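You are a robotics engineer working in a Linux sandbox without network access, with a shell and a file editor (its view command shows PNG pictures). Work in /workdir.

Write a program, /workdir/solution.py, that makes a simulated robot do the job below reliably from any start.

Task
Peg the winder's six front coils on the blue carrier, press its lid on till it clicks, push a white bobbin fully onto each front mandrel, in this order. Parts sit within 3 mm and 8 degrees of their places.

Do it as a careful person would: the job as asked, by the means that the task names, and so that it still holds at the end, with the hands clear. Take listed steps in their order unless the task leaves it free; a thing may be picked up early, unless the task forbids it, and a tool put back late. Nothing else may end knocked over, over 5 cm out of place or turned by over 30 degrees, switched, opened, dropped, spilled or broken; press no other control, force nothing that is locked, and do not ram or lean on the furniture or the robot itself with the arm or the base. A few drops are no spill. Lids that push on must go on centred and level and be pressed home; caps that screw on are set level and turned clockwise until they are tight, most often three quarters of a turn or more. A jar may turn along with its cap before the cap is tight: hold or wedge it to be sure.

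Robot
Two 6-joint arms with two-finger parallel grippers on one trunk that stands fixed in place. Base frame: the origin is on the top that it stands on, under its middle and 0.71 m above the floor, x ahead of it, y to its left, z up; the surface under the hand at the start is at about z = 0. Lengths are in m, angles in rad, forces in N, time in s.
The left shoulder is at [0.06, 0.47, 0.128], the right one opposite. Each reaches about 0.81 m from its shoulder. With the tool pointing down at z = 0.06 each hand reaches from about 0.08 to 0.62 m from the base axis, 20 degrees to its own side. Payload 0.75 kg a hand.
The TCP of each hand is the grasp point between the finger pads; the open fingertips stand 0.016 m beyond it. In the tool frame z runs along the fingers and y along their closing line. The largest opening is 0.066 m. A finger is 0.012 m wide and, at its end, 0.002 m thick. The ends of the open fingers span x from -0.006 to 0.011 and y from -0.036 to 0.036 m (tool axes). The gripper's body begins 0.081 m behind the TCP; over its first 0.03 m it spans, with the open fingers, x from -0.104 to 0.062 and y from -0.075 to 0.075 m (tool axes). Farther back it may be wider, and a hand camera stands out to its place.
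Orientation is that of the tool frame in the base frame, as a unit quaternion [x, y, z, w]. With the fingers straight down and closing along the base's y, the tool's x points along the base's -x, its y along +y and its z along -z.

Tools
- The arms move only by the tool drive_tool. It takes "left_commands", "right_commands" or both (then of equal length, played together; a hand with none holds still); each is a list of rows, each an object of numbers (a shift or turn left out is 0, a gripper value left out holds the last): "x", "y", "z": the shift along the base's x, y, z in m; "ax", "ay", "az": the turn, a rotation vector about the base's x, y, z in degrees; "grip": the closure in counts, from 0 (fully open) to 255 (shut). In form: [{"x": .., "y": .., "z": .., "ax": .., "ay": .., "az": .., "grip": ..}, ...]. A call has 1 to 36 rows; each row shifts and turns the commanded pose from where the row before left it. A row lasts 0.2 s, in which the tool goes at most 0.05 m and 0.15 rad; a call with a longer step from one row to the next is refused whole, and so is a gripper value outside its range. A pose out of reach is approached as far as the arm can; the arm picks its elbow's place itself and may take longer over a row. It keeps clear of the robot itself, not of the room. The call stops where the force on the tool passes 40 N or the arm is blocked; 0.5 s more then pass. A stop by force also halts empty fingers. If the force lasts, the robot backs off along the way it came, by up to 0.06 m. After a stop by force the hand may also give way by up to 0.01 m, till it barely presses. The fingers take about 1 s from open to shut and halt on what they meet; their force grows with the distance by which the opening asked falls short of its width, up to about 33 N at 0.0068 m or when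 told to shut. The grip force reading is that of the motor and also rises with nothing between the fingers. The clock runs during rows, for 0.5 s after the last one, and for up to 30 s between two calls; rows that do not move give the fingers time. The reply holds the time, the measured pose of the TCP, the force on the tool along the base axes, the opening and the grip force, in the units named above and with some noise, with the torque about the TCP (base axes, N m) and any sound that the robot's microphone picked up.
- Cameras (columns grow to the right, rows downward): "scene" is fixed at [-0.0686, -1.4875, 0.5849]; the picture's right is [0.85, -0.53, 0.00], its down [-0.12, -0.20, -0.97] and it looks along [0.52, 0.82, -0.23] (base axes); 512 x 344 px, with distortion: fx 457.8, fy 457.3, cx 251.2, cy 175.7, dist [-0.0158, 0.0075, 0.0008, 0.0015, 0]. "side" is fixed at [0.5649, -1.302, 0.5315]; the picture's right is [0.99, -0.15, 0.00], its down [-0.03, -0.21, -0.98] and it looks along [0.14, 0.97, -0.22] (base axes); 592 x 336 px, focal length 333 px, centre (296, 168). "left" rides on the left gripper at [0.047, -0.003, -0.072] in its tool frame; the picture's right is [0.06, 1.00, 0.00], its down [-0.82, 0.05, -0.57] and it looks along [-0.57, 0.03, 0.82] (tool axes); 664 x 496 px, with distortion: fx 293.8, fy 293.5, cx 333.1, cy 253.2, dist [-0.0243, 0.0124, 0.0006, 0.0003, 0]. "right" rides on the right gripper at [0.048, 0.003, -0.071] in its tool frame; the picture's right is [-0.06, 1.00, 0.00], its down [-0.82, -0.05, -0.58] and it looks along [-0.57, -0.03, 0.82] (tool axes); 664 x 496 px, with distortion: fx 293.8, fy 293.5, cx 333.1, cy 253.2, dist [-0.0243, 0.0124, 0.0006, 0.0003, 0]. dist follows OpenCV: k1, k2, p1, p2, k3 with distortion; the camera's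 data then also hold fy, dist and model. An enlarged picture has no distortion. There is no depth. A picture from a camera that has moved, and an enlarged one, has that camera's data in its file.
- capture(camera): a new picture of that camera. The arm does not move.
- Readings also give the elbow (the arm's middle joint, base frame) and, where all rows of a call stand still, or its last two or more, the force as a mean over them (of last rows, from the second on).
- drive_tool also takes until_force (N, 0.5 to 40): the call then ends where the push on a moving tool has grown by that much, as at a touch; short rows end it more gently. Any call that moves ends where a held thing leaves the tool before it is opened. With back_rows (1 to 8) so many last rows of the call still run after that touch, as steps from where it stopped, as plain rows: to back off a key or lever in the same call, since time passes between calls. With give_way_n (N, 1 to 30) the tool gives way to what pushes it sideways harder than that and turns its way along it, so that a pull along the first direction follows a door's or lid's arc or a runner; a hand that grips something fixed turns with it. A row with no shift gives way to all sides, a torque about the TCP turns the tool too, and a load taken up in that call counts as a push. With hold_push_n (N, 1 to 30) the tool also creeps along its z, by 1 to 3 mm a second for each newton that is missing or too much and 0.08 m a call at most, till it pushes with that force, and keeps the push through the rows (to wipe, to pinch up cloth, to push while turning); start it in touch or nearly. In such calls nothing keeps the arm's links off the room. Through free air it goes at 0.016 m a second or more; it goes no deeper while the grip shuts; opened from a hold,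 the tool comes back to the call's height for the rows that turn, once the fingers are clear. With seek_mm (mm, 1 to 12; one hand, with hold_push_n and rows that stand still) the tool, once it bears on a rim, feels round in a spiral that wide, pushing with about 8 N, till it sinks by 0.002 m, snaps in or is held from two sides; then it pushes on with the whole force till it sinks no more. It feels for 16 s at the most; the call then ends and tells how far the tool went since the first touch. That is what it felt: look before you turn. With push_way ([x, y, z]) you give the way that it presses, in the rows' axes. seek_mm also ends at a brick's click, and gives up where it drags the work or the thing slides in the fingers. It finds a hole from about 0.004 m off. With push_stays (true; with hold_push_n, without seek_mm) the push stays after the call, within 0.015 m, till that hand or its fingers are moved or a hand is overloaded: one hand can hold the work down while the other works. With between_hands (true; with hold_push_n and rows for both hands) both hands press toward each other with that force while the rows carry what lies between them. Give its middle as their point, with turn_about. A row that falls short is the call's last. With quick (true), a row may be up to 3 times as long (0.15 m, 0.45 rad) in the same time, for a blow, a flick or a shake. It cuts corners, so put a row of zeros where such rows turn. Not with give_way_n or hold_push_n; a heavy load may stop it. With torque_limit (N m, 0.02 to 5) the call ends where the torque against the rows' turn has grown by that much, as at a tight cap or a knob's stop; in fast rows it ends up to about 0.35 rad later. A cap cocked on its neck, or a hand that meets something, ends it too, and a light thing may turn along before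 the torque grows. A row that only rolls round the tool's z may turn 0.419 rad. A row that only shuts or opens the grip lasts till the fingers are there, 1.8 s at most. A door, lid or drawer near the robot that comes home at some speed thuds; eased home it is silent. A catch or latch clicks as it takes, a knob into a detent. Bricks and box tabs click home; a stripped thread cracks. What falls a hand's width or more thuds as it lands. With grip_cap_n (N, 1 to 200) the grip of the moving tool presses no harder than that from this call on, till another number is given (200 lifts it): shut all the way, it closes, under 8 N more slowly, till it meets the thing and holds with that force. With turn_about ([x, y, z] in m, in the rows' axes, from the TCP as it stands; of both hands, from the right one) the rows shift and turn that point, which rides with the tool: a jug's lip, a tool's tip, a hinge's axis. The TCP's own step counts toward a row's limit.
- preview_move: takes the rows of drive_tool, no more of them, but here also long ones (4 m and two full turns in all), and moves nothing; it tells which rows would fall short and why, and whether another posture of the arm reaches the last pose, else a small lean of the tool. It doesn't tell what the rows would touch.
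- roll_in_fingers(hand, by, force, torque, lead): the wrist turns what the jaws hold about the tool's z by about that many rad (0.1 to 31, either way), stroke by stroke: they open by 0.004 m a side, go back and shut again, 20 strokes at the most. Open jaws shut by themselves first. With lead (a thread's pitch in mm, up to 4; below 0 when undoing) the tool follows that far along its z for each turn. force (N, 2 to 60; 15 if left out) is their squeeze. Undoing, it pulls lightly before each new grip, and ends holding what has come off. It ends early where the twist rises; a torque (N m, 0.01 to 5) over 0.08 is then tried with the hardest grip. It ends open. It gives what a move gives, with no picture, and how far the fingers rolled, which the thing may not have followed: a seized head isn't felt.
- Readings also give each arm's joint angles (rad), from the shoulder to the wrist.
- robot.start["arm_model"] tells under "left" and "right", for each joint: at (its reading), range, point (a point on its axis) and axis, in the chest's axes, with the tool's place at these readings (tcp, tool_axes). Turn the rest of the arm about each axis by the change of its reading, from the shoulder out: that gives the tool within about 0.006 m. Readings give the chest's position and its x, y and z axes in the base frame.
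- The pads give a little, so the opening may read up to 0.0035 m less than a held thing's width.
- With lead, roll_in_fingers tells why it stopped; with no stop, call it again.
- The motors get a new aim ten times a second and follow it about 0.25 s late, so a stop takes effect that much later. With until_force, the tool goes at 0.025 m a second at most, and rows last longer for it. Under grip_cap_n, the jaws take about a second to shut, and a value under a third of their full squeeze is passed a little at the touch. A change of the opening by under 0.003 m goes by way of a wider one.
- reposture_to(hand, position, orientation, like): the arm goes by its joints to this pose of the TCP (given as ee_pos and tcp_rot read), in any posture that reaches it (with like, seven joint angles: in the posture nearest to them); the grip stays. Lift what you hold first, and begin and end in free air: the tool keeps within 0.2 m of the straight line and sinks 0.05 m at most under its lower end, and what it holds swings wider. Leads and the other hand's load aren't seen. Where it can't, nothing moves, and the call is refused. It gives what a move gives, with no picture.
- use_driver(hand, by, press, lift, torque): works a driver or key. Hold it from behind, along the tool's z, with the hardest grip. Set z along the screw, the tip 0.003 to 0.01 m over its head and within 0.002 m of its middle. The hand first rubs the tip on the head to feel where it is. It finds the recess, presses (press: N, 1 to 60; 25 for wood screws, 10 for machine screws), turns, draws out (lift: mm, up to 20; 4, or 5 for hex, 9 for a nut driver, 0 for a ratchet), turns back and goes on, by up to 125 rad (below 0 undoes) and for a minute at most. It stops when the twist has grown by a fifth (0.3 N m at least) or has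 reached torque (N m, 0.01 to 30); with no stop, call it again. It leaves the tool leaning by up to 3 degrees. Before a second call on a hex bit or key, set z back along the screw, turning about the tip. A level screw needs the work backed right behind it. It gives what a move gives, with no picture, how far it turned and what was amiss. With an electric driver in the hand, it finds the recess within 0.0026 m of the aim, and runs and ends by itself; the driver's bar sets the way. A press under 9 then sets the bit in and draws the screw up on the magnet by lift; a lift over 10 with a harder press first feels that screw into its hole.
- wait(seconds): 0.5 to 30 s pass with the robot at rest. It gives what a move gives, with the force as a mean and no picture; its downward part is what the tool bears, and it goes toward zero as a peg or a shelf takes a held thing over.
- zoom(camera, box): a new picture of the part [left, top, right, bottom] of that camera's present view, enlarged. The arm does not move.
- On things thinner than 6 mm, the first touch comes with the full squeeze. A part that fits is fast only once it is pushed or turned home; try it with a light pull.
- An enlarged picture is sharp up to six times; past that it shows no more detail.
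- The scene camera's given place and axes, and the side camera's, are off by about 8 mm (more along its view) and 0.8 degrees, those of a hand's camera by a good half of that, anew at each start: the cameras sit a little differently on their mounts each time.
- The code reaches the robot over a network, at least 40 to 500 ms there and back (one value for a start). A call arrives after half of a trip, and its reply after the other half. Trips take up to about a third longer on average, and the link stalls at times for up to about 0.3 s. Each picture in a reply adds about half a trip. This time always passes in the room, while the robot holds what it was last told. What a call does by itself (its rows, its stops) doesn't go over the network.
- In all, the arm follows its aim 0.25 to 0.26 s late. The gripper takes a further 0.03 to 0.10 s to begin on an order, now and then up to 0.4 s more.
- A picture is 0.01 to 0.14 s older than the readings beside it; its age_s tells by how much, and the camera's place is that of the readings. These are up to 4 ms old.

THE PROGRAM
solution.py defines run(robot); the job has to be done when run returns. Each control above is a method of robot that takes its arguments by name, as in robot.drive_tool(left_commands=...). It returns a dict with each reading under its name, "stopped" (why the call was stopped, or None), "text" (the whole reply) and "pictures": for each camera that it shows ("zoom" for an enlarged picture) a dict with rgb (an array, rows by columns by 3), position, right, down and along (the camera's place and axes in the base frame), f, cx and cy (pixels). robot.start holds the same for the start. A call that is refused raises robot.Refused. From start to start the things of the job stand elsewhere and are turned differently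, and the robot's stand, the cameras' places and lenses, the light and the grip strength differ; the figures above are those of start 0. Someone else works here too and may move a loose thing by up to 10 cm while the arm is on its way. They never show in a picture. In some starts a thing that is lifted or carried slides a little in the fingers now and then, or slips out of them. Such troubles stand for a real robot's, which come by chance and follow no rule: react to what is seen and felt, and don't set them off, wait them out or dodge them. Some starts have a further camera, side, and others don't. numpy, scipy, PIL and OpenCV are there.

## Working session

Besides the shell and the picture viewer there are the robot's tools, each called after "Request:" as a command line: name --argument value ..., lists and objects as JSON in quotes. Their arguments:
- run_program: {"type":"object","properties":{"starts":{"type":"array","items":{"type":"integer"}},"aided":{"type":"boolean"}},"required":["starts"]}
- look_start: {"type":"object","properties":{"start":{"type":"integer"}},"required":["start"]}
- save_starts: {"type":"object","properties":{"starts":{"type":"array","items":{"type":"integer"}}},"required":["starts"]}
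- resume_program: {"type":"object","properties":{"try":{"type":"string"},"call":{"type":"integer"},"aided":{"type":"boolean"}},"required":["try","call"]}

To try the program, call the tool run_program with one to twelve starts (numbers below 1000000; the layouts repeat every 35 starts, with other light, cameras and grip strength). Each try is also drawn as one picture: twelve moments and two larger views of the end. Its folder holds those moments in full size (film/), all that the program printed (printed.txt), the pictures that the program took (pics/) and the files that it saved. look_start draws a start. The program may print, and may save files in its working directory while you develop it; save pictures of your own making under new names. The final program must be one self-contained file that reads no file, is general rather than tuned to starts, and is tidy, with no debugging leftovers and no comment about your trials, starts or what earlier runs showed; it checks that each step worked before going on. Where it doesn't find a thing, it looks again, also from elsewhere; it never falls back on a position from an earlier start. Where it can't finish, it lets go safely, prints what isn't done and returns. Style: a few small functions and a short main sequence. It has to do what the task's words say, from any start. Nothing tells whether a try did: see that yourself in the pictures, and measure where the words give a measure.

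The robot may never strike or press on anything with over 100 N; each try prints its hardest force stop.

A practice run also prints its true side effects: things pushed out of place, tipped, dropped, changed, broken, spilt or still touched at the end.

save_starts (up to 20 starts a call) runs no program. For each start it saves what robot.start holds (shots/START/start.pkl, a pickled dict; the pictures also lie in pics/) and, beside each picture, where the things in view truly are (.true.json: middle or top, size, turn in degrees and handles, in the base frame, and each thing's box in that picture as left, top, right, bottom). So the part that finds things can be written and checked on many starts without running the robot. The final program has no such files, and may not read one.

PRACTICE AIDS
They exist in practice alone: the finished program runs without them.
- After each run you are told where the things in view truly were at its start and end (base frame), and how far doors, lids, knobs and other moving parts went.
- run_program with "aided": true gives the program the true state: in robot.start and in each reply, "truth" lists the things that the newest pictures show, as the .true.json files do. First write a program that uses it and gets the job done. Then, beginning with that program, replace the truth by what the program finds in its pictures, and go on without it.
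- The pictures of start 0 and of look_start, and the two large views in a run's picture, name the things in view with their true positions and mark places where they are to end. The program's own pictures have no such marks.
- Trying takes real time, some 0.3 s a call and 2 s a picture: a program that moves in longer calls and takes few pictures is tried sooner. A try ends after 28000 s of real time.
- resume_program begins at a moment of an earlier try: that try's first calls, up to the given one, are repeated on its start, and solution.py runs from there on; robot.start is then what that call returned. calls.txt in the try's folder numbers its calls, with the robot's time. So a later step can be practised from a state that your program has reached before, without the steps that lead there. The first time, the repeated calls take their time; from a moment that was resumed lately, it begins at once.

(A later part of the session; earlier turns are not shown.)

```bash
cd /workdir; cat src/job.py
```

```text
from hand import *


# ---------------------------------------------------------------- the bench

def tool(tilt, yaw=0.0):
    """The axes of a tool that is tilted forward from straight down, and then turned about the vertical (degrees)."""
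    return turn(EZ * yaw * DEG) @ turn(EY * (180 - tilt) * DEG)


DOWN, AHEAD = tool(0), tool(90)
PITCH, ROW_HEIGHT = 0.1, 0.227
TRAY_AHEAD, TRAY_LOW, TRAY_TOP = 0.0885, 0.072, 0.087
WORK_SPOT, LID_SPOT, SWAP_SPOT = np.array([(0.2, 0.005), (0.1, -0.2), (0.14, -0.075)])
LOW, HIGH = 0.15, 0.24
SPINS = (-6, -3, 0, 3, 6)


def place(T):
    return T[:2, 3]


def apart(a, b):
    return np.linalg.norm(np.subtract(a, b))


def moved(T, way):
    return pose(way) @ T


def rest(hand):
    """Take the hand back to its own side, out of the other one's way."""
    hand.lean = np.eye(3)
    if hand.side * hand.pose[1, 3] < 0.33 or hand.pose[2, 3] < 0.26:
        hand.travel(pose([0.24, hand.pose[1, 3], 0.24], tool(30)), pose([0.24, 0.37 * hand.side, 0.3], tool(30)))


def hover(hand, spot, height=LOW):
    """Point the hand at a spot on the table from above, short of the winder and within the arm's reach."""
    x = min(spot[0], hand.front - 0.16)
    y = hand.side * max(hand.side * spot[1], 0.65 * (height - 0.2))
    hand.lean = np.eye(3)
    hand.travel(pose([x, y, height], tool(np.arctan2(spot[0] - x, height) / DEG)))


def face(hand, station, back=0.06, up=0.0, grip=None):
    """Bring the hand level in front of a station."""
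    target = shifted(station, x=-up, z=-back)
    ways = [] if hand.pose[0, 2] > 0.9 else [pose([station[0, 3] - 0.13, target[1, 3], 0.22], tool(45))]
    hand.travel(*ways, target, grip=grip)


# ---------------------------------------------------------------- finding things

def find_stations(hand, count):
    """The poses of so many front coils, from the hand's own end of the row inward."""
    for y in (0.1, 0.05, 0.15) if hand.side > 0 else (-0.37, -0.32, -0.27):
        guess = pose([0.415, y, ROW_HEIGHT], AHEAD)
        face(hand, guess, back=0.105, up=0.022, grip=0.045)
        with suppress(Trouble):
            if hand.find_fingers() < 0.8:
                continue
            coil = hand.look(COIL, guess, 0.06, SPINS, least=0.7)
            break
    else:
        raise Trouble("the winder's coils were not found")
    with suppress(Trouble):
        for _ in range(6):
            coil = hand.level(coil, AHEAD)
            face(hand, coil, back=0.075, up=0.022)
            coil = hand.level(hand.look(COIL, coil, 0.01, SPINS), AHEAD)
            coil = hand.look(COIL, shifted(coil, y=hand.side * PITCH), 0.012, least=0.65)
    hand.front = coil[0, 3]
    row = [shifted(coil, y=-hand.side * PITCH * k) for k in range(count)]
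    return [SimpleNamespace(pose=T, hand=hand, lean=hand.lean, pulled=False, filled=False) for T in row[::hand.side]]


def top_view(hand, view, height):
    """The picture's colours on a level grid at that height, and the grid's x and y."""
    grid = np.stack(np.meshgrid(np.arange(0.03, 0.46, 0.002), np.arange(-0.58, 0.22, 0.002), [height], indexing="ij"), -1)
    pixels = view.pixels(apply(inv(hand.camera), grid[:, :, 0])).astype(np.float32)
    return np.moveaxis(cv2.remap(view.rgb, pixels, None, cv2.INTER_LINEAR), 2, 0).astype(float), grid[:, :, 0, :2]


def sightings(hand, kind):
    """Rough poses of the patches on the table that have the kind's colour and size. Also notes the tray's edge."""
    view = hand.view()
    colours, grid = top_view(hand, view, TRAY_TOP)
    tray = grid[green(*colours), 0]
    hand.tray = np.percentile(tray, 1) if len(tray) > 100 else hand.front - TRAY_AHEAD
    colours, grid = top_view(hand, view, kind.height)
    mask = cv2.morphologyEx(kind.colour(*colours).astype(np.uint8), cv2.MORPH_CLOSE, np.ones((4, 4)))
    count, labels = cv2.connectedComponents(mask)
    found = []
    for label in range(1, count):
        middle, size, angle = cv2.minAreaRect(grid[labels == label].astype(np.float32) / MM)
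        ratio = np.sort(size) * MM / kind.outline
        if ((ratio > 0.55) & (ratio < 1.5)).all():
            yaw = (angle + 90 * (size[0] > size[1]) + 90) % 180 - 90
            found.append(pose(np.r_[np.array(middle) * MM, kind.height], tool(0, yaw)))
    return found


def handy(hand, thing):
    """The same thing, turned by half a turn if that suits the hand's wrist better."""
    return thing if thing[:3, 1] @ tool(0, -20 * hand.side)[:, 1] > 0 else spun(thing, np.pi)


def pick_out(hand, kind, near):
    """The pose of the thing of that kind, in the present view, that is nearest to a spot; or None."""
    spins = range(0, 180, 10) if kind.shape is PART else SPINS
    for guess in sorted(sightings(hand, kind), key=lambda T: apart(place(T), near))[:4]:
        with suppress(Trouble):
            return hand.level(hand.look(kind, guess, 0.015, spins))


def find(hand, kind, near, bias=(0, 0)):
    """Look for a thing, first near a spot and then round about. Of several, take the one toward the bias."""
    lookouts = [(near, LOW)] + [((x, near[1] + y), HIGH) for y in (0, 0.12, -0.12) for x in (0.16, 0.3)]
    for spot, height in lookouts:
        hover(hand, spot, height)
        thing = pick_out(hand, kind, np.add(near, bias))
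        if thing is not None and (height > LOW or apart(place(thing), spot) > 0.07):
            hover(hand, place(thing))
            thing = pick_out(hand, kind, place(thing))
        if thing is not None:
            return thing
    raise Trouble(f"the {kind.name} was not found")


# ---------------------------------------------------------------- taking and leaving things

def lean_for(hand, kind, spot):
    """The least tilt about its closing line at which the hand reaches a spot without touching the tray."""
    back = np.arange(0, 0.1, 0.002)
    edges = np.vstack([np.c_[i * (0.0048 + 0.35 * back), j * (kind.width / 2 + 0.0073 + 0.39 * back), -back]
                       for i in (1, -1) for j in (1, -1)])
    for tilt in sorted(range(-30, 61, 10), key=abs):
        lean = pose(rot=turn(-EY * tilt * DEG))
        target = shifted(spot, z=kind.depth) @ lean
        x, _, z = apply(target, edges).T
        touches = (x > hand.tray - 0.008) & (z > TRAY_LOW - 0.005) & (z < TRAY_TOP + 0.005)
        if not touches.any() and hand.reaches(shifted(target, x=0.006, z=0.004)):
            return lean
    raise Trouble(f"the {kind.name} lies out of reach")


def grab(hand, kind, thing, hold=np.eye(4), lean=np.eye(4)):
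    """Close the fingers on a thing that has just been seen, at the given place of it. Returns the thing's pose."""
    aim = lambda back: shifted(shifted(thing @ hold, z=kind.depth) @ lean, z=-back)
    hand.travel(aim(kind.depth + 0.05), aim(kind.depth + 0.03), grip=kind.width + 0.009)
    seen = hand.look(kind, thing, 0.008, (-3, 0, 3))
    thing = hand.level(seen, AHEAD if thing[0, 2] > 0.9 else None)
    axis = aim(0)[:3, 2]
    hand.approach(aim(kind.depth + 0.005), axis, within=MM)
    hand.push(axis * ((aim(0) - hand.pose)[:3, 3] @ axis))
    if np.linalg.norm(gap(hand.pose, aim(0))[:3]) > 0.005:
        raise Trouble(f"the fingers did not get round the {kind.name}")
    hand.grip(0)
    if abs(hand.width - (kind.width - 0.002)) > 0.004:
        raise Trouble(f"the fingers missed the {kind.name}")
    hand.holds, hand.load = kind, inv(hand.pose) @ thing
    return thing


def let_go(hand):
    """Open the fingers and draw them back."""
    hand.grip(hand.holds.width + 0.009)
    hand.holds = None
    hand.push(-hand.pose[:3, 2] * 0.035, stride=0.007)


def lift(hand):
    """Raise the hand from the table, first drawing it out from the tray."""
    out = min(hand.tray - 0.065 - hand.pose[0, 3], 0)
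    hand.travel(moved(hand.pose, EZ * 0.018), stride=0.006)
    hand.travel(moved(hand.pose, EX * out), moved(hand.pose, EX * out + EZ * 0.06))


def put_down(hand, spot):
    """Stand the held thing on the table."""
    there = pose(np.r_[spot, hand.holds.height + 0.02], DOWN) @ inv(hand.load)
    hand.travel(moved(there, EZ * 0.06), there)
    hand.push(-EZ * 0.005)
    hand.push(-EZ * 0.045, stride=0.002, until_force=5)
    let_go(hand)


def regard_load(hand):
    """See how the thing sits in the fingers; it may have tipped between them."""
    for tilt in 0, 12, -12, 24, -24:
        guess = hand.pose @ pose(rot=turn(EY * tilt * DEG)) @ hand.load
        with suppress(Trouble):
            hand.load = inv(hand.pose) @ hand.look(hand.holds, guess, 0.005, least=0.62)
            return
    raise Trouble(f"the {hand.holds.name} sits badly in the fingers")


def take(hand, kind, near, bias=(0, 0)):
    """Pick a thing up from the table, unless the hand has it already."""
    if not hand.holds:
        thing = handy(hand, find(hand, kind, near, bias))
        grab(hand, kind, thing, lean=lean_for(hand, kind, thing))
        lift(hand)
    regard_load(hand)


def attempt(step, hand, *args):
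    """Do a step with that hand. After a mishap, draw the hand back and begin the step anew."""
    rest(hand.other)
    for tries_left in range(5, -1, -1):
        try:
            return step(hand, *args)
        except Trouble:
            if hand.holds:
                hand.grip(0)
            if not hand.holds or hand.width < hand.holds.width - 0.009:
                hand.holds = None
                hand.grip(max(hand.width + 0.009, 0.035))
            hand.push(-hand.pose[:3, 2] * 0.04, stride=0.007)
            if not tries_left:
                raise


# ---------------------------------------------------------------- the carrier and its lid

def seats(carrier):
    return [shifted(carrier, x * MM, y * MM) for x, y in PEGS]


def park_lid(hand, bench):
    """Clear the lid from the middle of the table."""
    take(hand, LID, bench.lid)
    put_down(hand, LID_SPOT)
    bench.lid = LID_SPOT


def find_carrier(hand, bench):
    carrier = find(hand, CARRIERS[bench.pegged], bench.carrier)
    bench.carrier = place(carrier)
    return carrier


def draw_carrier(hand, bench):
    """Slide the carrier, by a peg or a pegged coil, to where both hands reach it, and set it straight."""
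    carrier, kind = find_carrier(hand, bench), CARRIERS[bench.pegged]
    number = np.argmin([apart(place(T), (0.18, 0.02 * hand.side)) for T in seats(carrier)])
    hold = seats(carrier)[number]
    if number < bench.pegged:
        kind = kind._replace(width=COIL.width)
    else:
        hold = max((spun(shifted(hold, z=0.004), k * np.pi / 2) for k in range(4)), key=lambda T: T[1, 1])
    carrier = grab(hand, kind, carrier, inv(carrier) @ hold, lean_for(hand, kind, hold))
    try:
        hand.travel(pose(np.r_[WORK_SPOT, carrier[2, 3] + 0.002], DOWN) @ inv(hand.load), stride=0.008)
    finally:
        bench.carrier = place(hand.held)
        let_go(hand)


def reach_carrier(hand, bench, spot_of):
    """The carrier's pose. A free hand draws it back first if the spot of it is too near to anything else."""
    carrier = find_carrier(hand, bench)
    x, y = spot_of(carrier)
    if not (0.14 < x < hand.tray - 0.04 and -0.13 + 0.06 * hand.side < y < 0.068):
        attempt(draw_carrier, hand.other if hand.holds else hand, bench)
        rest(hand.other)
        carrier = find_carrier(hand, bench)
    return carrier


def close_lid(hand, bench):
    """Press the lid on till it clicks, and slide the closed carrier out of the way."""
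    if hand.holds:
        park_lid(hand, bench)
    carrier = handy(hand, reach_carrier(hand, bench, place))
    over = lambda height: shifted(carrier, z=-0.022 - height) @ inv(hand.load)
    take(hand, LID, bench.lid)
    hand.travel(moved(hand.pose, EZ * 0.03), over(0.08))
    for height, radius in (0.06, 0.02), (0.015, 0.005):
        hand.travel(over(height))
        regard_load(hand)
        carrier = hand.level(hand.look(CARRIERS[6], carrier, radius, SPINS, least=0.45))
    hand.approach(over(0.008), -EZ)
    hand.heard = ""
    hand.push(-EZ * 0.006)
    hand.slide(-EZ, 0.02, force=-EZ * 8, most=26)
    if "snap" not in hand.heard:
        raise Trouble("the lid did not click")
    hand.push(EY * (0.055 - carrier[1, 3]), stride=0.008)
    let_go(hand)


# ---------------------------------------------------------------- coils and bobbins

def part_on(hand, station):
    """The pose of the coil or bobbin on a station's mandrel, or None."""
    hand.lean = station.lean
    face(hand, station.pose, grip=0.045)
    with suppress(Trouble):
        return hand.level(hand.look(COIL, shifted(station.pose, z=-0.004), 0.02, SPINS, least=0.68), AHEAD)


def pull_coil(hand, station, coil):
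    """Draw a coil off its mandrel, bearing down so that the turret stays put."""
    coil = grab(hand, COIL, coil)
    if not station.pulled:
        station.pose, station.lean, station.pulled = coil, hand.lean, True
    if hand.slide(-EX, 0.024, force=np.array([-13, 0, -4]), most=28) < 0.024:
        let_go(hand)
        raise Trouble("a coil did not come off")
    face(hand, station.pose)


def peg_coil(hand, bench):
    """Put the held coil on the next peg. The hand looks from a little beyond it, where the coil doesn't hide it."""
    seat = lambda carrier: seats(carrier)[bench.pegged]
    over = lambda height, beyond=0.0: shifted(seat(carrier), x=-beyond, z=-height) @ inv(hand.load)
    carrier = reach_carrier(hand, bench, lambda T: place(seat(T)))
    hand.travel(over(0.06, 0.012), over(0.034, 0.012))
    regard_load(hand)
    carrier = hand.level(hand.look(CARRIERS[bench.pegged], carrier, 0.01, (-3, 0, 3)))
    hand.approach(over(0.0175), -EZ)
    hand.push(-EZ * 0.024, stride=0.002, until_force=6)
    if gap(seat(carrier), hand.held)[2] < -0.003:
        raise Trouble("a coil did not go onto its peg")
    let_go(hand)
    hand.look(COIL, seat(carrier), 0.004)
    bench.pegged += 1


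def move_coil(hand, bench, station):
    if not hand.holds:
        spot = place(hand.pose)
        coil = part_on(hand, station)
        if coil is None:
            take(hand, COIL, spot)
        else:
            pull_coil(hand, station, coil)
    peg_coil(hand, bench)


def hand_over_bobbin(hand, bench):
    """Stand one of the farther bobbins where the other hand reaches it."""
    take(hand, BOBBIN, bench.bobbins, bias=(0.3, 0))
    hand.travel(pose([0.2, hand.pose[1, 3], 0.12], DOWN))
    put_down(hand, SWAP_SPOT)


def mount_bobbin(hand, station):
    """Push the held bobbin onto a station's mandrel."""
    before = lambda back, up: shifted(station.pose, x=-up, z=-back) @ inv(hand.load)
    hand.lean = station.lean
    face(hand, station.pose, back=0.065, up=0.02)
    regard_load(hand)
    hand.travel(before(0.032, 0.021))
    seen, eye = shifted(hand.look(MANDREL, station.pose, 0.004), z=0.01)[:3, 3], hand.camera[:3, 3]
    middle = shifted(station.pose, z=0.01)[:3, 3]
    station.pose = moved(station.pose, (eye + (seen - eye) * (middle - eye)[0] / (seen - eye)[0] - middle) / 2)
    hand.approach(before(0.022, 0), EX)
    hand.push(EX * 0.007)
    hand.slide(EX, 0.03, force=EX * 12, most=24)
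    if gap(station.pose, hand.held)[2] < -0.009:
        raise Trouble("a bobbin did not go onto its mandrel")
    let_go(hand)


def press_bobbin(hand, bobbin):
    """Push a bobbin the rest of its way with the fingertips."""
    hand.grip(0.012)
    hand.approach(shifted(bobbin, z=-0.005), EX, within=1.5 * MM)
    hand.push(EX * 0.005)
    hand.slide(EX, 0.02, force=EX * 12, most=24)
    hand.push(-EX * 0.03, stride=0.007)


def fit_bobbin(hand, bench, station):
    if not station.filled:
        if hand.side > 0:
            take(hand, BOBBIN, SWAP_SPOT)
        else:
            take(hand, BOBBIN, bench.bobbins, bias=(-0.3, 0))
        if abs(turn_of(hand.load[:3, :3])[1]) > 12 * DEG:
            put_down(hand, SWAP_SPOT)
            take(hand, BOBBIN, SWAP_SPOT)
        mount_bobbin(hand, station)
    bobbin = part_on(hand, station)
    station.filled = bobbin is not None
    if not station.filled:
        raise Trouble("a bobbin did not stay on its mandrel")
    if gap(station.pose, bobbin)[2] < -0.0012:
        press_bobbin(hand, bobbin)
        raise Trouble("a bobbin did not go fully onto its mandrel")


def run(robot):
    left, right = Hand(robot, "left"), Hand(robot, "right")
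    left.other, right.other = right, left
    stations = attempt(find_stations, left, 2) + attempt(find_stations, right, 4)
    bench = SimpleNamespace(lid=(0.25, -0.09), carrier=(0.25, 0.08), bobbins=(right.front - 0.17, -0.38), pegged=0)
    attempt(park_lid, right, bench)
    attempt(draw_carrier, left, bench)
    for station in stations:
        attempt(move_coil, station.hand, bench, station)
    attempt(close_lid, right, bench)
    for station in stations:
        if station.hand is left:
            attempt(hand_over_bobbin, right, bench)
        attempt(fit_bobbin, station.hand, bench, station)
    rest(right)
```

```bash
cd /workdir; cat src/geo.py src/models.py
```

```text
from collections import namedtuple
from contextlib import suppress
from types import SimpleNamespace

import cv2
import numpy as np
from scipy.ndimage import gaussian_filter1d
from scipy.spatial import ConvexHull
from scipy.spatial.transform import Rotation

MM = 1e-3
DEG = np.pi / 180
EX, EY, EZ = np.eye(3)


# ---------------------------------------------------------------- poses (4 x 4 matrices)

def pose(at=(0, 0, 0), rot=np.eye(3)):
    T = np.eye(4)
    T[:3, :3], T[:3, 3] = rot, at
    return T


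def turn(vector):
    return Rotation.from_rotvec(vector).as_matrix()


def turn_of(rot):
    return Rotation.from_matrix(rot).as_rotvec()


def inv(T):
    return pose(-T[:3, :3].T @ T[:3, 3], T[:3, :3].T)


def apply(T, points):
    return np.asarray(points) @ T[:3, :3].T + T[:3, 3]


def unit(v):
    return v / (np.linalg.norm(v, axis=-1, keepdims=True) + 1e-12)


def shifted(T, x=0.0, y=0.0, z=0.0):
    """T moved along its own axes."""
    return T @ pose((x, y, z))


def spun(T, angle):
    """T turned about its own z."""
    return T @ pose(rot=turn(EZ * angle))


def gap(A, B):
    """Shift and turn from A to B, in A's axes."""
    D = inv(A) @ B
    return np.r_[D[:3, 3], turn_of(D[:3, :3])]


# ---------------------------------------------------------------- wire models of the things (mm)

def rect(half_x, half_y, z, x=0.0, y=0.0):
    return np.array([(x + i * half_x, y + j * half_y, z) for i, j in ((1, 1), (-1, 1), (-1, -1), (1, -1))], float)


def rounded(half_x, half_y, radius, z):
    corners = rect(half_x - radius, half_y - radius, z)
    return np.array([c + radius * np.array([np.cos(a), np.sin(a), 0]) for k, c in enumerate(corners)
                     for a in np.pi / 2 * (k + np.linspace(0, 1, 5))])


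class Shape:
    """Short straight edge pieces, and convex solids that may hide them."""

    def __init__(self, piece):
        self.piece, self.ends, self.solids = piece, np.zeros((0, 2, 3)), []

    def lines(self, starts, stops):
        for a, b in zip(np.asarray(starts, float), np.asarray(stops, float)):
            marks = np.linspace(a, b, int(np.linalg.norm(b - a) / self.piece) + 2) * MM
            self.ends = np.concatenate([self.ends, np.stack([marks[:-1], marks[1:]], 1)])
        return self

    def ring(self, points):
        return self.lines(points, np.roll(points, -1, 0))

    def solid(self, *rings):
        self.solids.append(np.unique(ConvexHull(np.vstack(rings) * MM).equations.round(8), axis=0))
        return self

    def block(self, low, high):
        return self.ring(low).ring(high).lines(low, high).solid(low, high)

    def add(self, other, at):
        at = np.array(at) * MM
        self.ends = np.concatenate([self.ends, other.ends + at])
        self.solids += [np.c_[planes[:, :3], planes[:, 3] - planes[:, :3] @ at] for planes in other.solids]
        return self

    def hides(self, eye, points, grow=-0.05 * MM):
        """Which of the points can't be seen from the eye (both in the shape's axes)."""
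        hidden = np.zeros(len(points), bool)
        for planes in self.solids:
            slope = (points - eye) @ planes[:, :3].T
            with np.errstate(divide="ignore", invalid="ignore"):
                t = (grow - planes[:, 3] - planes[:, :3] @ eye) / slope
            enter = np.where(slope < 0, t, 0).max(1)
            hidden |= enter < np.where(slope >= 0, t, 1).min(1).clip(max=1)
        return hidden


# ---------------------------------------------------------------- pictures and model fitting

class View:
    """A picture without distortion. Poses given to it are in the camera's axes."""

    def __init__(self, picture):
        self.f, self.centre = picture["f"], np.array([picture["cx"], picture["cy"]])
        self.rgb = np.ascontiguousarray(picture["rgb"])
        self.size = np.array(self.rgb.shape[1::-1])
        if "dist" in picture:
            lens = np.array([[self.f, 0, self.centre[0]], [0, self.f, self.centre[1]], [0, 0, 1]])
            given = lens * [[1, 1, 1], [1, picture["fy"] / self.f, 1], [1, 1, 1]]
            maps = cv2.initUndistortRectifyMap(given, np.array(picture["dist"], float), None, lens,
                                               tuple(self.size), cv2.CV_32FC1)
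            self.rgb = cv2.remap(self.rgb, *maps, cv2.INTER_CUBIC, borderMode=cv2.BORDER_REPLICATE)
        self.tone = np.sqrt(self.rgb.astype(np.float32) + 8)
        self.blockers = []

    def pixels(self, points):
        return points[..., :2] / np.maximum(points[..., 2:], 1e-3) * self.f + self.centre

    def rays(self, pixels):
        flat = (np.asarray(pixels, float) - self.centre) / self.f
        return np.concatenate([flat, np.ones(flat.shape[:-1] + (1,))], -1)

    def visible(self, shape, T):
        """The shape's edge pieces that show when it lies at T."""
        middle = shape.ends.mean(1)
        seen = apply(T, middle)
        ends = self.pixels(apply(T, shape.ends))
        keep = (seen[:, 2] > 0.01) & ((ends > 5) & (ends < self.size - 6)).all((1, 2))
        keep &= np.linalg.norm(ends[:, 1] - ends[:, 0], axis=1) > 1
        keep &= ~shape.hides(inv(T)[:3, 3], middle)
        for other, place in self.blockers:
            keep &= ~other.hides(inv(place)[:3, 3], apply(inv(place), seen), grow=1.2 * MM)
        return shape.ends[keep]

    def edges(self, ends, reach):
        """For each piece (pixels): its normal, and how far along it the best edge lies, and how clear it is."""
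        middle, half = ends.mean(1), (ends[:, 1] - ends[:, 0]) / 2
        normal = unit(half[:, ::-1] * [1, -1])
        steps = np.arange(-int(reach) - 4, int(reach) + 4.1, 0.5)
        grid = (middle[:, None, None] + normal[:, None, None] * steps[:, None, None]
                + half[:, None, None] * np.linspace(-0.8, 0.8, 7)[:, None]).astype(np.float32)
        strip = cv2.remap(self.tone, grid.reshape(len(ends), -1, 2), None, cv2.INTER_LINEAR,
                          borderMode=cv2.BORDER_REPLICATE).reshape(len(ends), len(steps), 7, 3).mean(2)
        slope = 2 * np.linalg.norm(gaussian_filter1d(strip, 1.8, axis=1, order=1), axis=2)
        left, mid, right = slope[:, :-2], slope[:, 1:-1], slope[:, 2:]
        place = steps[1:-1] + 0.25 * (left - right) / np.minimum(left - 2 * mid + right, -1e-6)
        clear = np.where((mid > left) & (mid >= right), mid ** 2 / (mid ** 2 + 0.25 ** 2), 0)
        pick = np.arange(len(ends)), (clear * np.sqrt(mid) / (1 + (2 * steps[1:-1] / reach) ** 4)).argmax(1)
        return normal, np.where(clear[pick] > 0, place[pick], 0), clear[pick]

    def fit(self, shape, T, doubt, prior=None, reaches=(8, 6, 4, 3, 2, 2)):
        """Pull the shape onto the picture's edges. doubt: spread of shift and turn about the prior.

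        Returns the pose and the share of the visible edges that were found."""
        prior = T if prior is None else prior
        share = 0.0
        for reach in reaches:
            ends = self.visible(shape, T)
            if len(ends) < 8:
                return T, 0.0
            points = ends.mean(1)
            normal, offset, clear = self.edges(self.pixels(apply(T, ends)), reach)
            target = self.pixels(apply(T, points)) + normal * offset[:, None]
            for _ in range(4):
                seen = apply(T, points)
                miss = ((target - self.pixels(seen)) * normal).sum(1)
                pull = np.c_[normal, -(normal * seen[:, :2]).sum(1) / seen[:, 2]] * self.f / seen[:, 2:] @ T[:3, :3]
                rows = np.c_[pull, np.cross(points, pull)]
                weight = clear / (1 + (3 * miss / reach) ** 2) / (0.5 + reach / 4) ** 2
                step = np.linalg.solve((rows.T * weight) @ rows + np.diag(doubt ** -2.0),
                                       rows.T @ (weight * miss) + gap(T, prior) / doubt ** 2)
                T = T @ pose(step[:3], turn(step[3:]))
            share = np.mean((clear > 0.4) & (np.abs(miss) < 1.3))
        return T, share

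    def edge_maps(self, shrink):
        """How clear an edge runs through each pixel, for eight directions of its normal."""
        small = cv2.GaussianBlur(cv2.resize(self.tone, None, fx=1 / shrink, fy=1 / shrink,
                                            interpolation=cv2.INTER_AREA), (0, 0), 0.7)
        gx, gy = (cv2.Sobel(small, cv2.CV_32F, i, 1 - i, scale=1 / 8) for i in (1, 0))
        across = [np.linalg.norm(gx * np.cos(a) + gy * np.sin(a), axis=2) for a in np.arange(8) * np.pi / 8]
        maps = []
        for k in range(8):
            strength = np.maximum(across[k] - 1.5 * across[k - 4], 0)
            strength = (strength / (strength + 0.25)).astype(np.float32)
            maps.append(cv2.GaussianBlur(strength, (0, 0), 0.6) - cv2.GaussianBlur(strength, (0, 0), 4))
        return maps

    def search(self, shape, guesses, radius, shrink=2, keep=4):
        """Slide each guess over the picture, by up to radius (m). Returns the best poses, best first."""
        far = int(radius * self.f / guesses[0][2, 3] / shrink) + 1
        maps = [np.pad(m, far + 1) for m in self.edge_maps(shrink)]
        found = []
        for T in guesses:
            ends = self.pixels(apply(T, self.visible(shape, T)))
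            if len(ends) < 8:
                continue
            run = ends[:, 1] - ends[:, 0]
            ways = np.rint(np.arctan2(-run[:, 0], run[:, 1]) * 8 / np.pi).astype(int) % 8
            spots = np.rint((ends.mean(1) + 0.5) / shrink - 0.5).astype(int) + 1
            score = sum(maps[k][v:v + 2 * far + 1, u:u + 2 * far + 1] for k, (u, v) in zip(ways, spots)) / len(ends)
            v, u = np.unravel_index(score.argmax(), score.shape)
            slide = np.array([u - far, v - far, 0]) * shrink * T[2, 3] / self.f
            found.append((score.max(), pose(slide) @ T))
        return [T for _, T in sorted(found, key=lambda item: -item[0])[:keep]]
from geo import *


# ---------------------------------------------------------------- the things
# Each has its origin amid its top or outer face, z into it and y along its length.

def part_shape(piece=3.1):
    """A coil or bobbin."""
    face = rounded(12, 13, 8.5, 0)
    shape = Shape(piece).ring(face).solid(face, face + EZ).ring(face + 18 * EZ)
    return shape.ring(rect(5.35, 11.9, -0.06)).ring(rect(4.2, 4.2, -0.06)).solid(rect(5, 5, 1), rect(5, 5, 18))


def carrier_shape(coils):
    """With coils on so many pegs. Its origin is level with their tops."""
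    shape = Shape(5).ring(rect(44.3, 70.3, 25.7)).ring(rect(45, 71, 29.5)).solid(rect(45, 71, 30), rect(44.5, 70.5, 25.7))
    deck = rect(39.8, 65.6, 25), rect(39.8, 65.6, 22), rect(38.3, 64, 19)
    shape.ring(deck[0]).ring(deck[1]).ring(deck[2]).solid(*deck)
    for x, y in PEGS[:coils]:
        shape.add(part_shape(4.5), (x, y, 0))
    for x, y in PEGS[coils:]:
        neck, tip = rect(3.7, 3.7, 6.5, x, y), rect(2.45, 2.45, 4, x, y)
        shape.block(rect(3.7, 3.7, 19, x, y), neck).ring(tip).solid(neck, tip)
    return shape


def mandrel_shape():
    """A bare mandrel on its holder, in the axes of a part that sits on it."""
    tip, neck, foot = rect(2.65, 2.65, 1), rect(3.93, 3.93, 3.5), rect(3.93, 3.93, 19)
    return Shape(2.5).ring(rect(11.8, 11.8, 19.3, -0.2)).ring(tip).ring(neck).lines(neck, foot).solid(tip, neck, foot)


def handle_shape():
    """The lid's blue handle."""
    return Shape(2.5).block(rect(6.3, 22, 0), rect(6.3, 22, 15.8))


def finger_shape(width):
    """The edges of both fingers: origin between their tips, in the tool's axes."""
    shape = Shape(3)
    for side in np.array([(1, 1, 1), (1, -1, 1)]):
        half = width / MM / 2 - 0.12
        near, far, outer = np.array([(4.78, half, 0), (-4.78, half, 0), (4.78, half + 2.8, 0)])
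        shape.lines(np.array([near, far, outer]) * side,
                    np.array([far, far + (-8.8, 2.4, -25), outer + (5.35, 9.7, -25)]) * side)
    return shape


def finger_blocks(width):
    """The room that the fingers take up."""
    shape = Shape(3)
    for side in np.array([(1, 1, 1), (1, -1, 1)]):
        half = width / MM / 2
        shape.solid(rect(4.8, 1.4, 0, 0, half + 1.4) * side, rect(22, 11, -50, 0, half + 12) * side)
    return shape


def blue(r, g, b):
    return (b > 1.3 * g + 8) & (b > 1.6 * r)


def white(r, g, b):
    ground = cv2.morphologyEx(b, cv2.MORPH_OPEN, np.ones((20, 20)))
    return (b > 1.3 * ground + 10) & (b > 0.8 * cv2.dilate(cv2.blur(b, (3, 3)), np.ones((15, 15)))) & (r > 0.7 * b)


def black(r, g, b):
    light = r + g + b
    return light < 0.45 * cv2.morphologyEx(light, cv2.MORPH_CLOSE, np.ones((20, 20)))


def green(r, g, b):
    return (g > 1.7 * r + 10) & (g > 0.9 * b)


# span: of a picture of it; width, depth: of the grip on it; height, colour, outline: as it stands on the table
Kind = namedtuple("Kind", "name shape span width depth height colour outline", defaults=[None] * 5)
PEGS = [(x, y) for y in (44, 0, -44) for x in (-21, 21)]
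PART = part_shape()
COIL = Kind("coil", PART, 0.035, 0.026, 0.0135, 0.019, black, (0.026, 0.028))
BOBBIN = Kind("bobbin", PART, 0.035, 0.026, 0.012, 0.025, white, (0.026, 0.028))
CARRIERS = [Kind("carrier", carrier_shape(coils), 0.11, 0.0074, 0.011, 0.03, blue, (0.08, 0.125)) for coils in range(7)]
LID = Kind("lid", handle_shape(), 0.06, 0.044, 0.011, 0.047, blue, (0.017, 0.045))
MANDREL = Kind("mandrel", mandrel_shape(), 0.04)
```

```bash
cd /workdir; cat tools/dbg.py tools/tr.sh tools/lg.sh tools/mounts.py
```

```text
"""dev only: hooks that log looks and steps"""
from rec import *
import hand as H, job as J, functools
from job import *
S={'k':0,'R':None,'depth':0}
def say(*a): print('  '*S['depth']+' '.join(str(x) for x in a))
_loc=H.Hand.locate
def locate(self,view,shape,guess,radius,spins):
    T,sh=_loc(self,view,shape,guess,radius,spins); S['k']+=1
    name=[k.name for k in (COIL,*CARRIERS,LID,MANDREL) if k.shape is shape]; name=name[0] if name else 'x'
    keep('v%03d'%S['k'],draw(view,shape,inv(self.camera)@T))
    S['R'].log[-1].update(view=S['k'],kind_=name,camera=self.camera,found=T,guess=guess,share=sh,eye=self.eye,width=self.width,load=self.load if self.holds else None,hand=self.name)
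    say('look v%03d'%S['k'],name,'sh %.2f'%sh,mmdeg(gap(guess,T)),'at',T[:3,3]*1e3)
    return T,sh
H.Hand.locate=locate
def wrap(mod,name):
    f=getattr(mod,name)
    @functools.wraps(f)
    def g(*a,**k):
        R=S['R']; old=R.tag; R.tag=name; n=R.n
        if name not in QUIET: say('>',name,a[0].name[0] if a and hasattr(a[0],'name') else '',*[x.name for x in a[1:] if isinstance(x,Kind)],'call',n)
        S['depth']+=1
        try:
            r=f(*a,**k)
            if name in('slide','find_fingers'): say(name,'-> %.4f'%r)
            if name=='approach': say('approach',R.n-n,'calls, miss',mmdeg(gap(a[1],a[0].pose)))
            if name=='sightings': say('sightings',[tuple(int(v*1e3) for v in T[:2,3]) for T in r],'tray %.3f'%a[0].tray)
            if name=='lean_for': say('lean',int(round(-turn_of(r[:3,:3])[1]/DEG)))
            if name=='part_on' and r is not None: say('part on',mmdeg(gap(a[1].pose,r)))
            if name=='regard_load': say('load',mmdeg(gap(np.eye(4),a[0].load)))
            return r
        except Trouble as e:
            if not hasattr(e,'told'): e.told=1; say('!! TROUBLE at',R.n,'in',name,':',e,'|',(a[0].stopped or '')[20:70])
            raise
        finally: S['depth']-=1; R.tag=old
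    setattr(mod,name,g); globals()[name]=g
QUIET={'part_on','find_carrier','reach_carrier','pick_out','approach','sightings','lean_for','regard_load','find_fingers','hover','face','slide','touch_down','lift','let_go','rest'}
import inspect
for n,f in list(vars(J).items()):
    if inspect.isfunction(f) and f.__module__=='job' and list(inspect.signature(f).parameters)[:1] in (['hand'],['job'],['self']) and n not in('handy','top_view'): wrap(J,n)
wrap(J,'attempt') if 0 else None
for n in('approach','slide','find_fingers'): wrap(H.Hand,n)
def dev(main):
    def run(robot):
        R=S['R']=Rec(robot); out=sys.stdout; sys.stdout=open('log.txt','w',buffering=1)
        try: main(R)
        except Exception: traceback.print_exc(file=sys.stdout)
        finally: sys.stdout=out
        R.save()
    return run
#!/bin/bash
# troubles per run
for d in /workdir/runs/$1_start*; do echo "== $(basename $d) grip $(grep -m1 ' lift ' $d/log.txt | awk '{for(i=1;i<=NF;i++) if($i=="w") print $(i+2)}') $(grep -E '^[0-9]+ ' $d/log.txt | tail -1 | awk '{print $1}') calls"; grep -E "TROUBLE|Error|^hand.Trouble|out of reach" $d/log.txt | sed 's/^ *//; s/!! TROUBLE //; s/| .*hand): /| /; s/ where it was expected//' | cut -c1-${2:-110} | head -${3:-8}; done
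#!/bin/bash
awk -v a=$2 -v b=$3 '{ if ($1 ~ /^[0-9]+$/) n=$1; if (n>=a && n<=b) print }' /workdir/runs/$1/log.txt | sed 's/^ *//' | cut -c1-${4:-130}
import sys,glob,pickle; sys.path[:0]=['/workdir/src','/workdir/tools']
from job import *
from rec import mmdeg
np.set_printoptions(precision=1,suppress=True,linewidth=190,floatmode='fixed',sign=' ')
def tcp(r,h): return pose(r[h+'_ee_pos'],Rotation.from_quat(r[h+'_tcp_rot']).as_matrix())@TIPS
def onplane(e,T,x):
    seen=shifted(T,z=0.01)[:3,3]; eye=e['camera'][:3,3]
    return eye+(seen-eye)*(x+0.01-eye[0])/(seen-eye)[0]-EX*0.01
for d in sorted(sum([glob.glob('/workdir/runs/%s*'%a) for a in sys.argv[1:]],[])):
    L=pickle.load(open(d+'/log.pkl','rb'))['log']
    for i,e in enumerate(L):
        if e.get('kind_')=='mandrel' and i+2<len(L) and L[i+1]['tag']=='approach':
            h=e['hand']; ld=e['load']; st=e['guess'][:3,3]; M=onplane(e,e['found'],st[0])
            j=i+1
            while L[j]['tag']=='approach': j+=1
            P=lambda k:tcp(L[k]['r'],h)
            lean=(e['camera']@inv(e['eye']))[:3,:3]@tcp(e['r'],h)[:3,:3].T
            far=lambda k:shifted(pose(P(k)[:3,3],lean@P(k)[:3,:3])@ld,z=0.019)[:3,3]
            k=j
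            while L[k+1]['tag'] in('slide','mount_bobbin') and L[k+1]['kind']=='move': k+=1
            ok=(far(k)-M)[0]>0.01
            print(d[17:],e['n'],h[0],'sh%.2f'%e['share'],'M-st',(M-st)[1:]*1e3,'pre',(far(j-1)-M)*1e3,'push',(far(j)-M)*1e3,'F %.0f'%L[j]['r'][h+'_wrist_force'][0],'end %.1f'%((far(k)-M)[0]*1e3),'rot',mmdeg(gap(pose(rot=AHEAD),pose(rot=lean@P(j-1)[:3,:3])@ld))[3:].round(),'' if ok else 'MISS')
```

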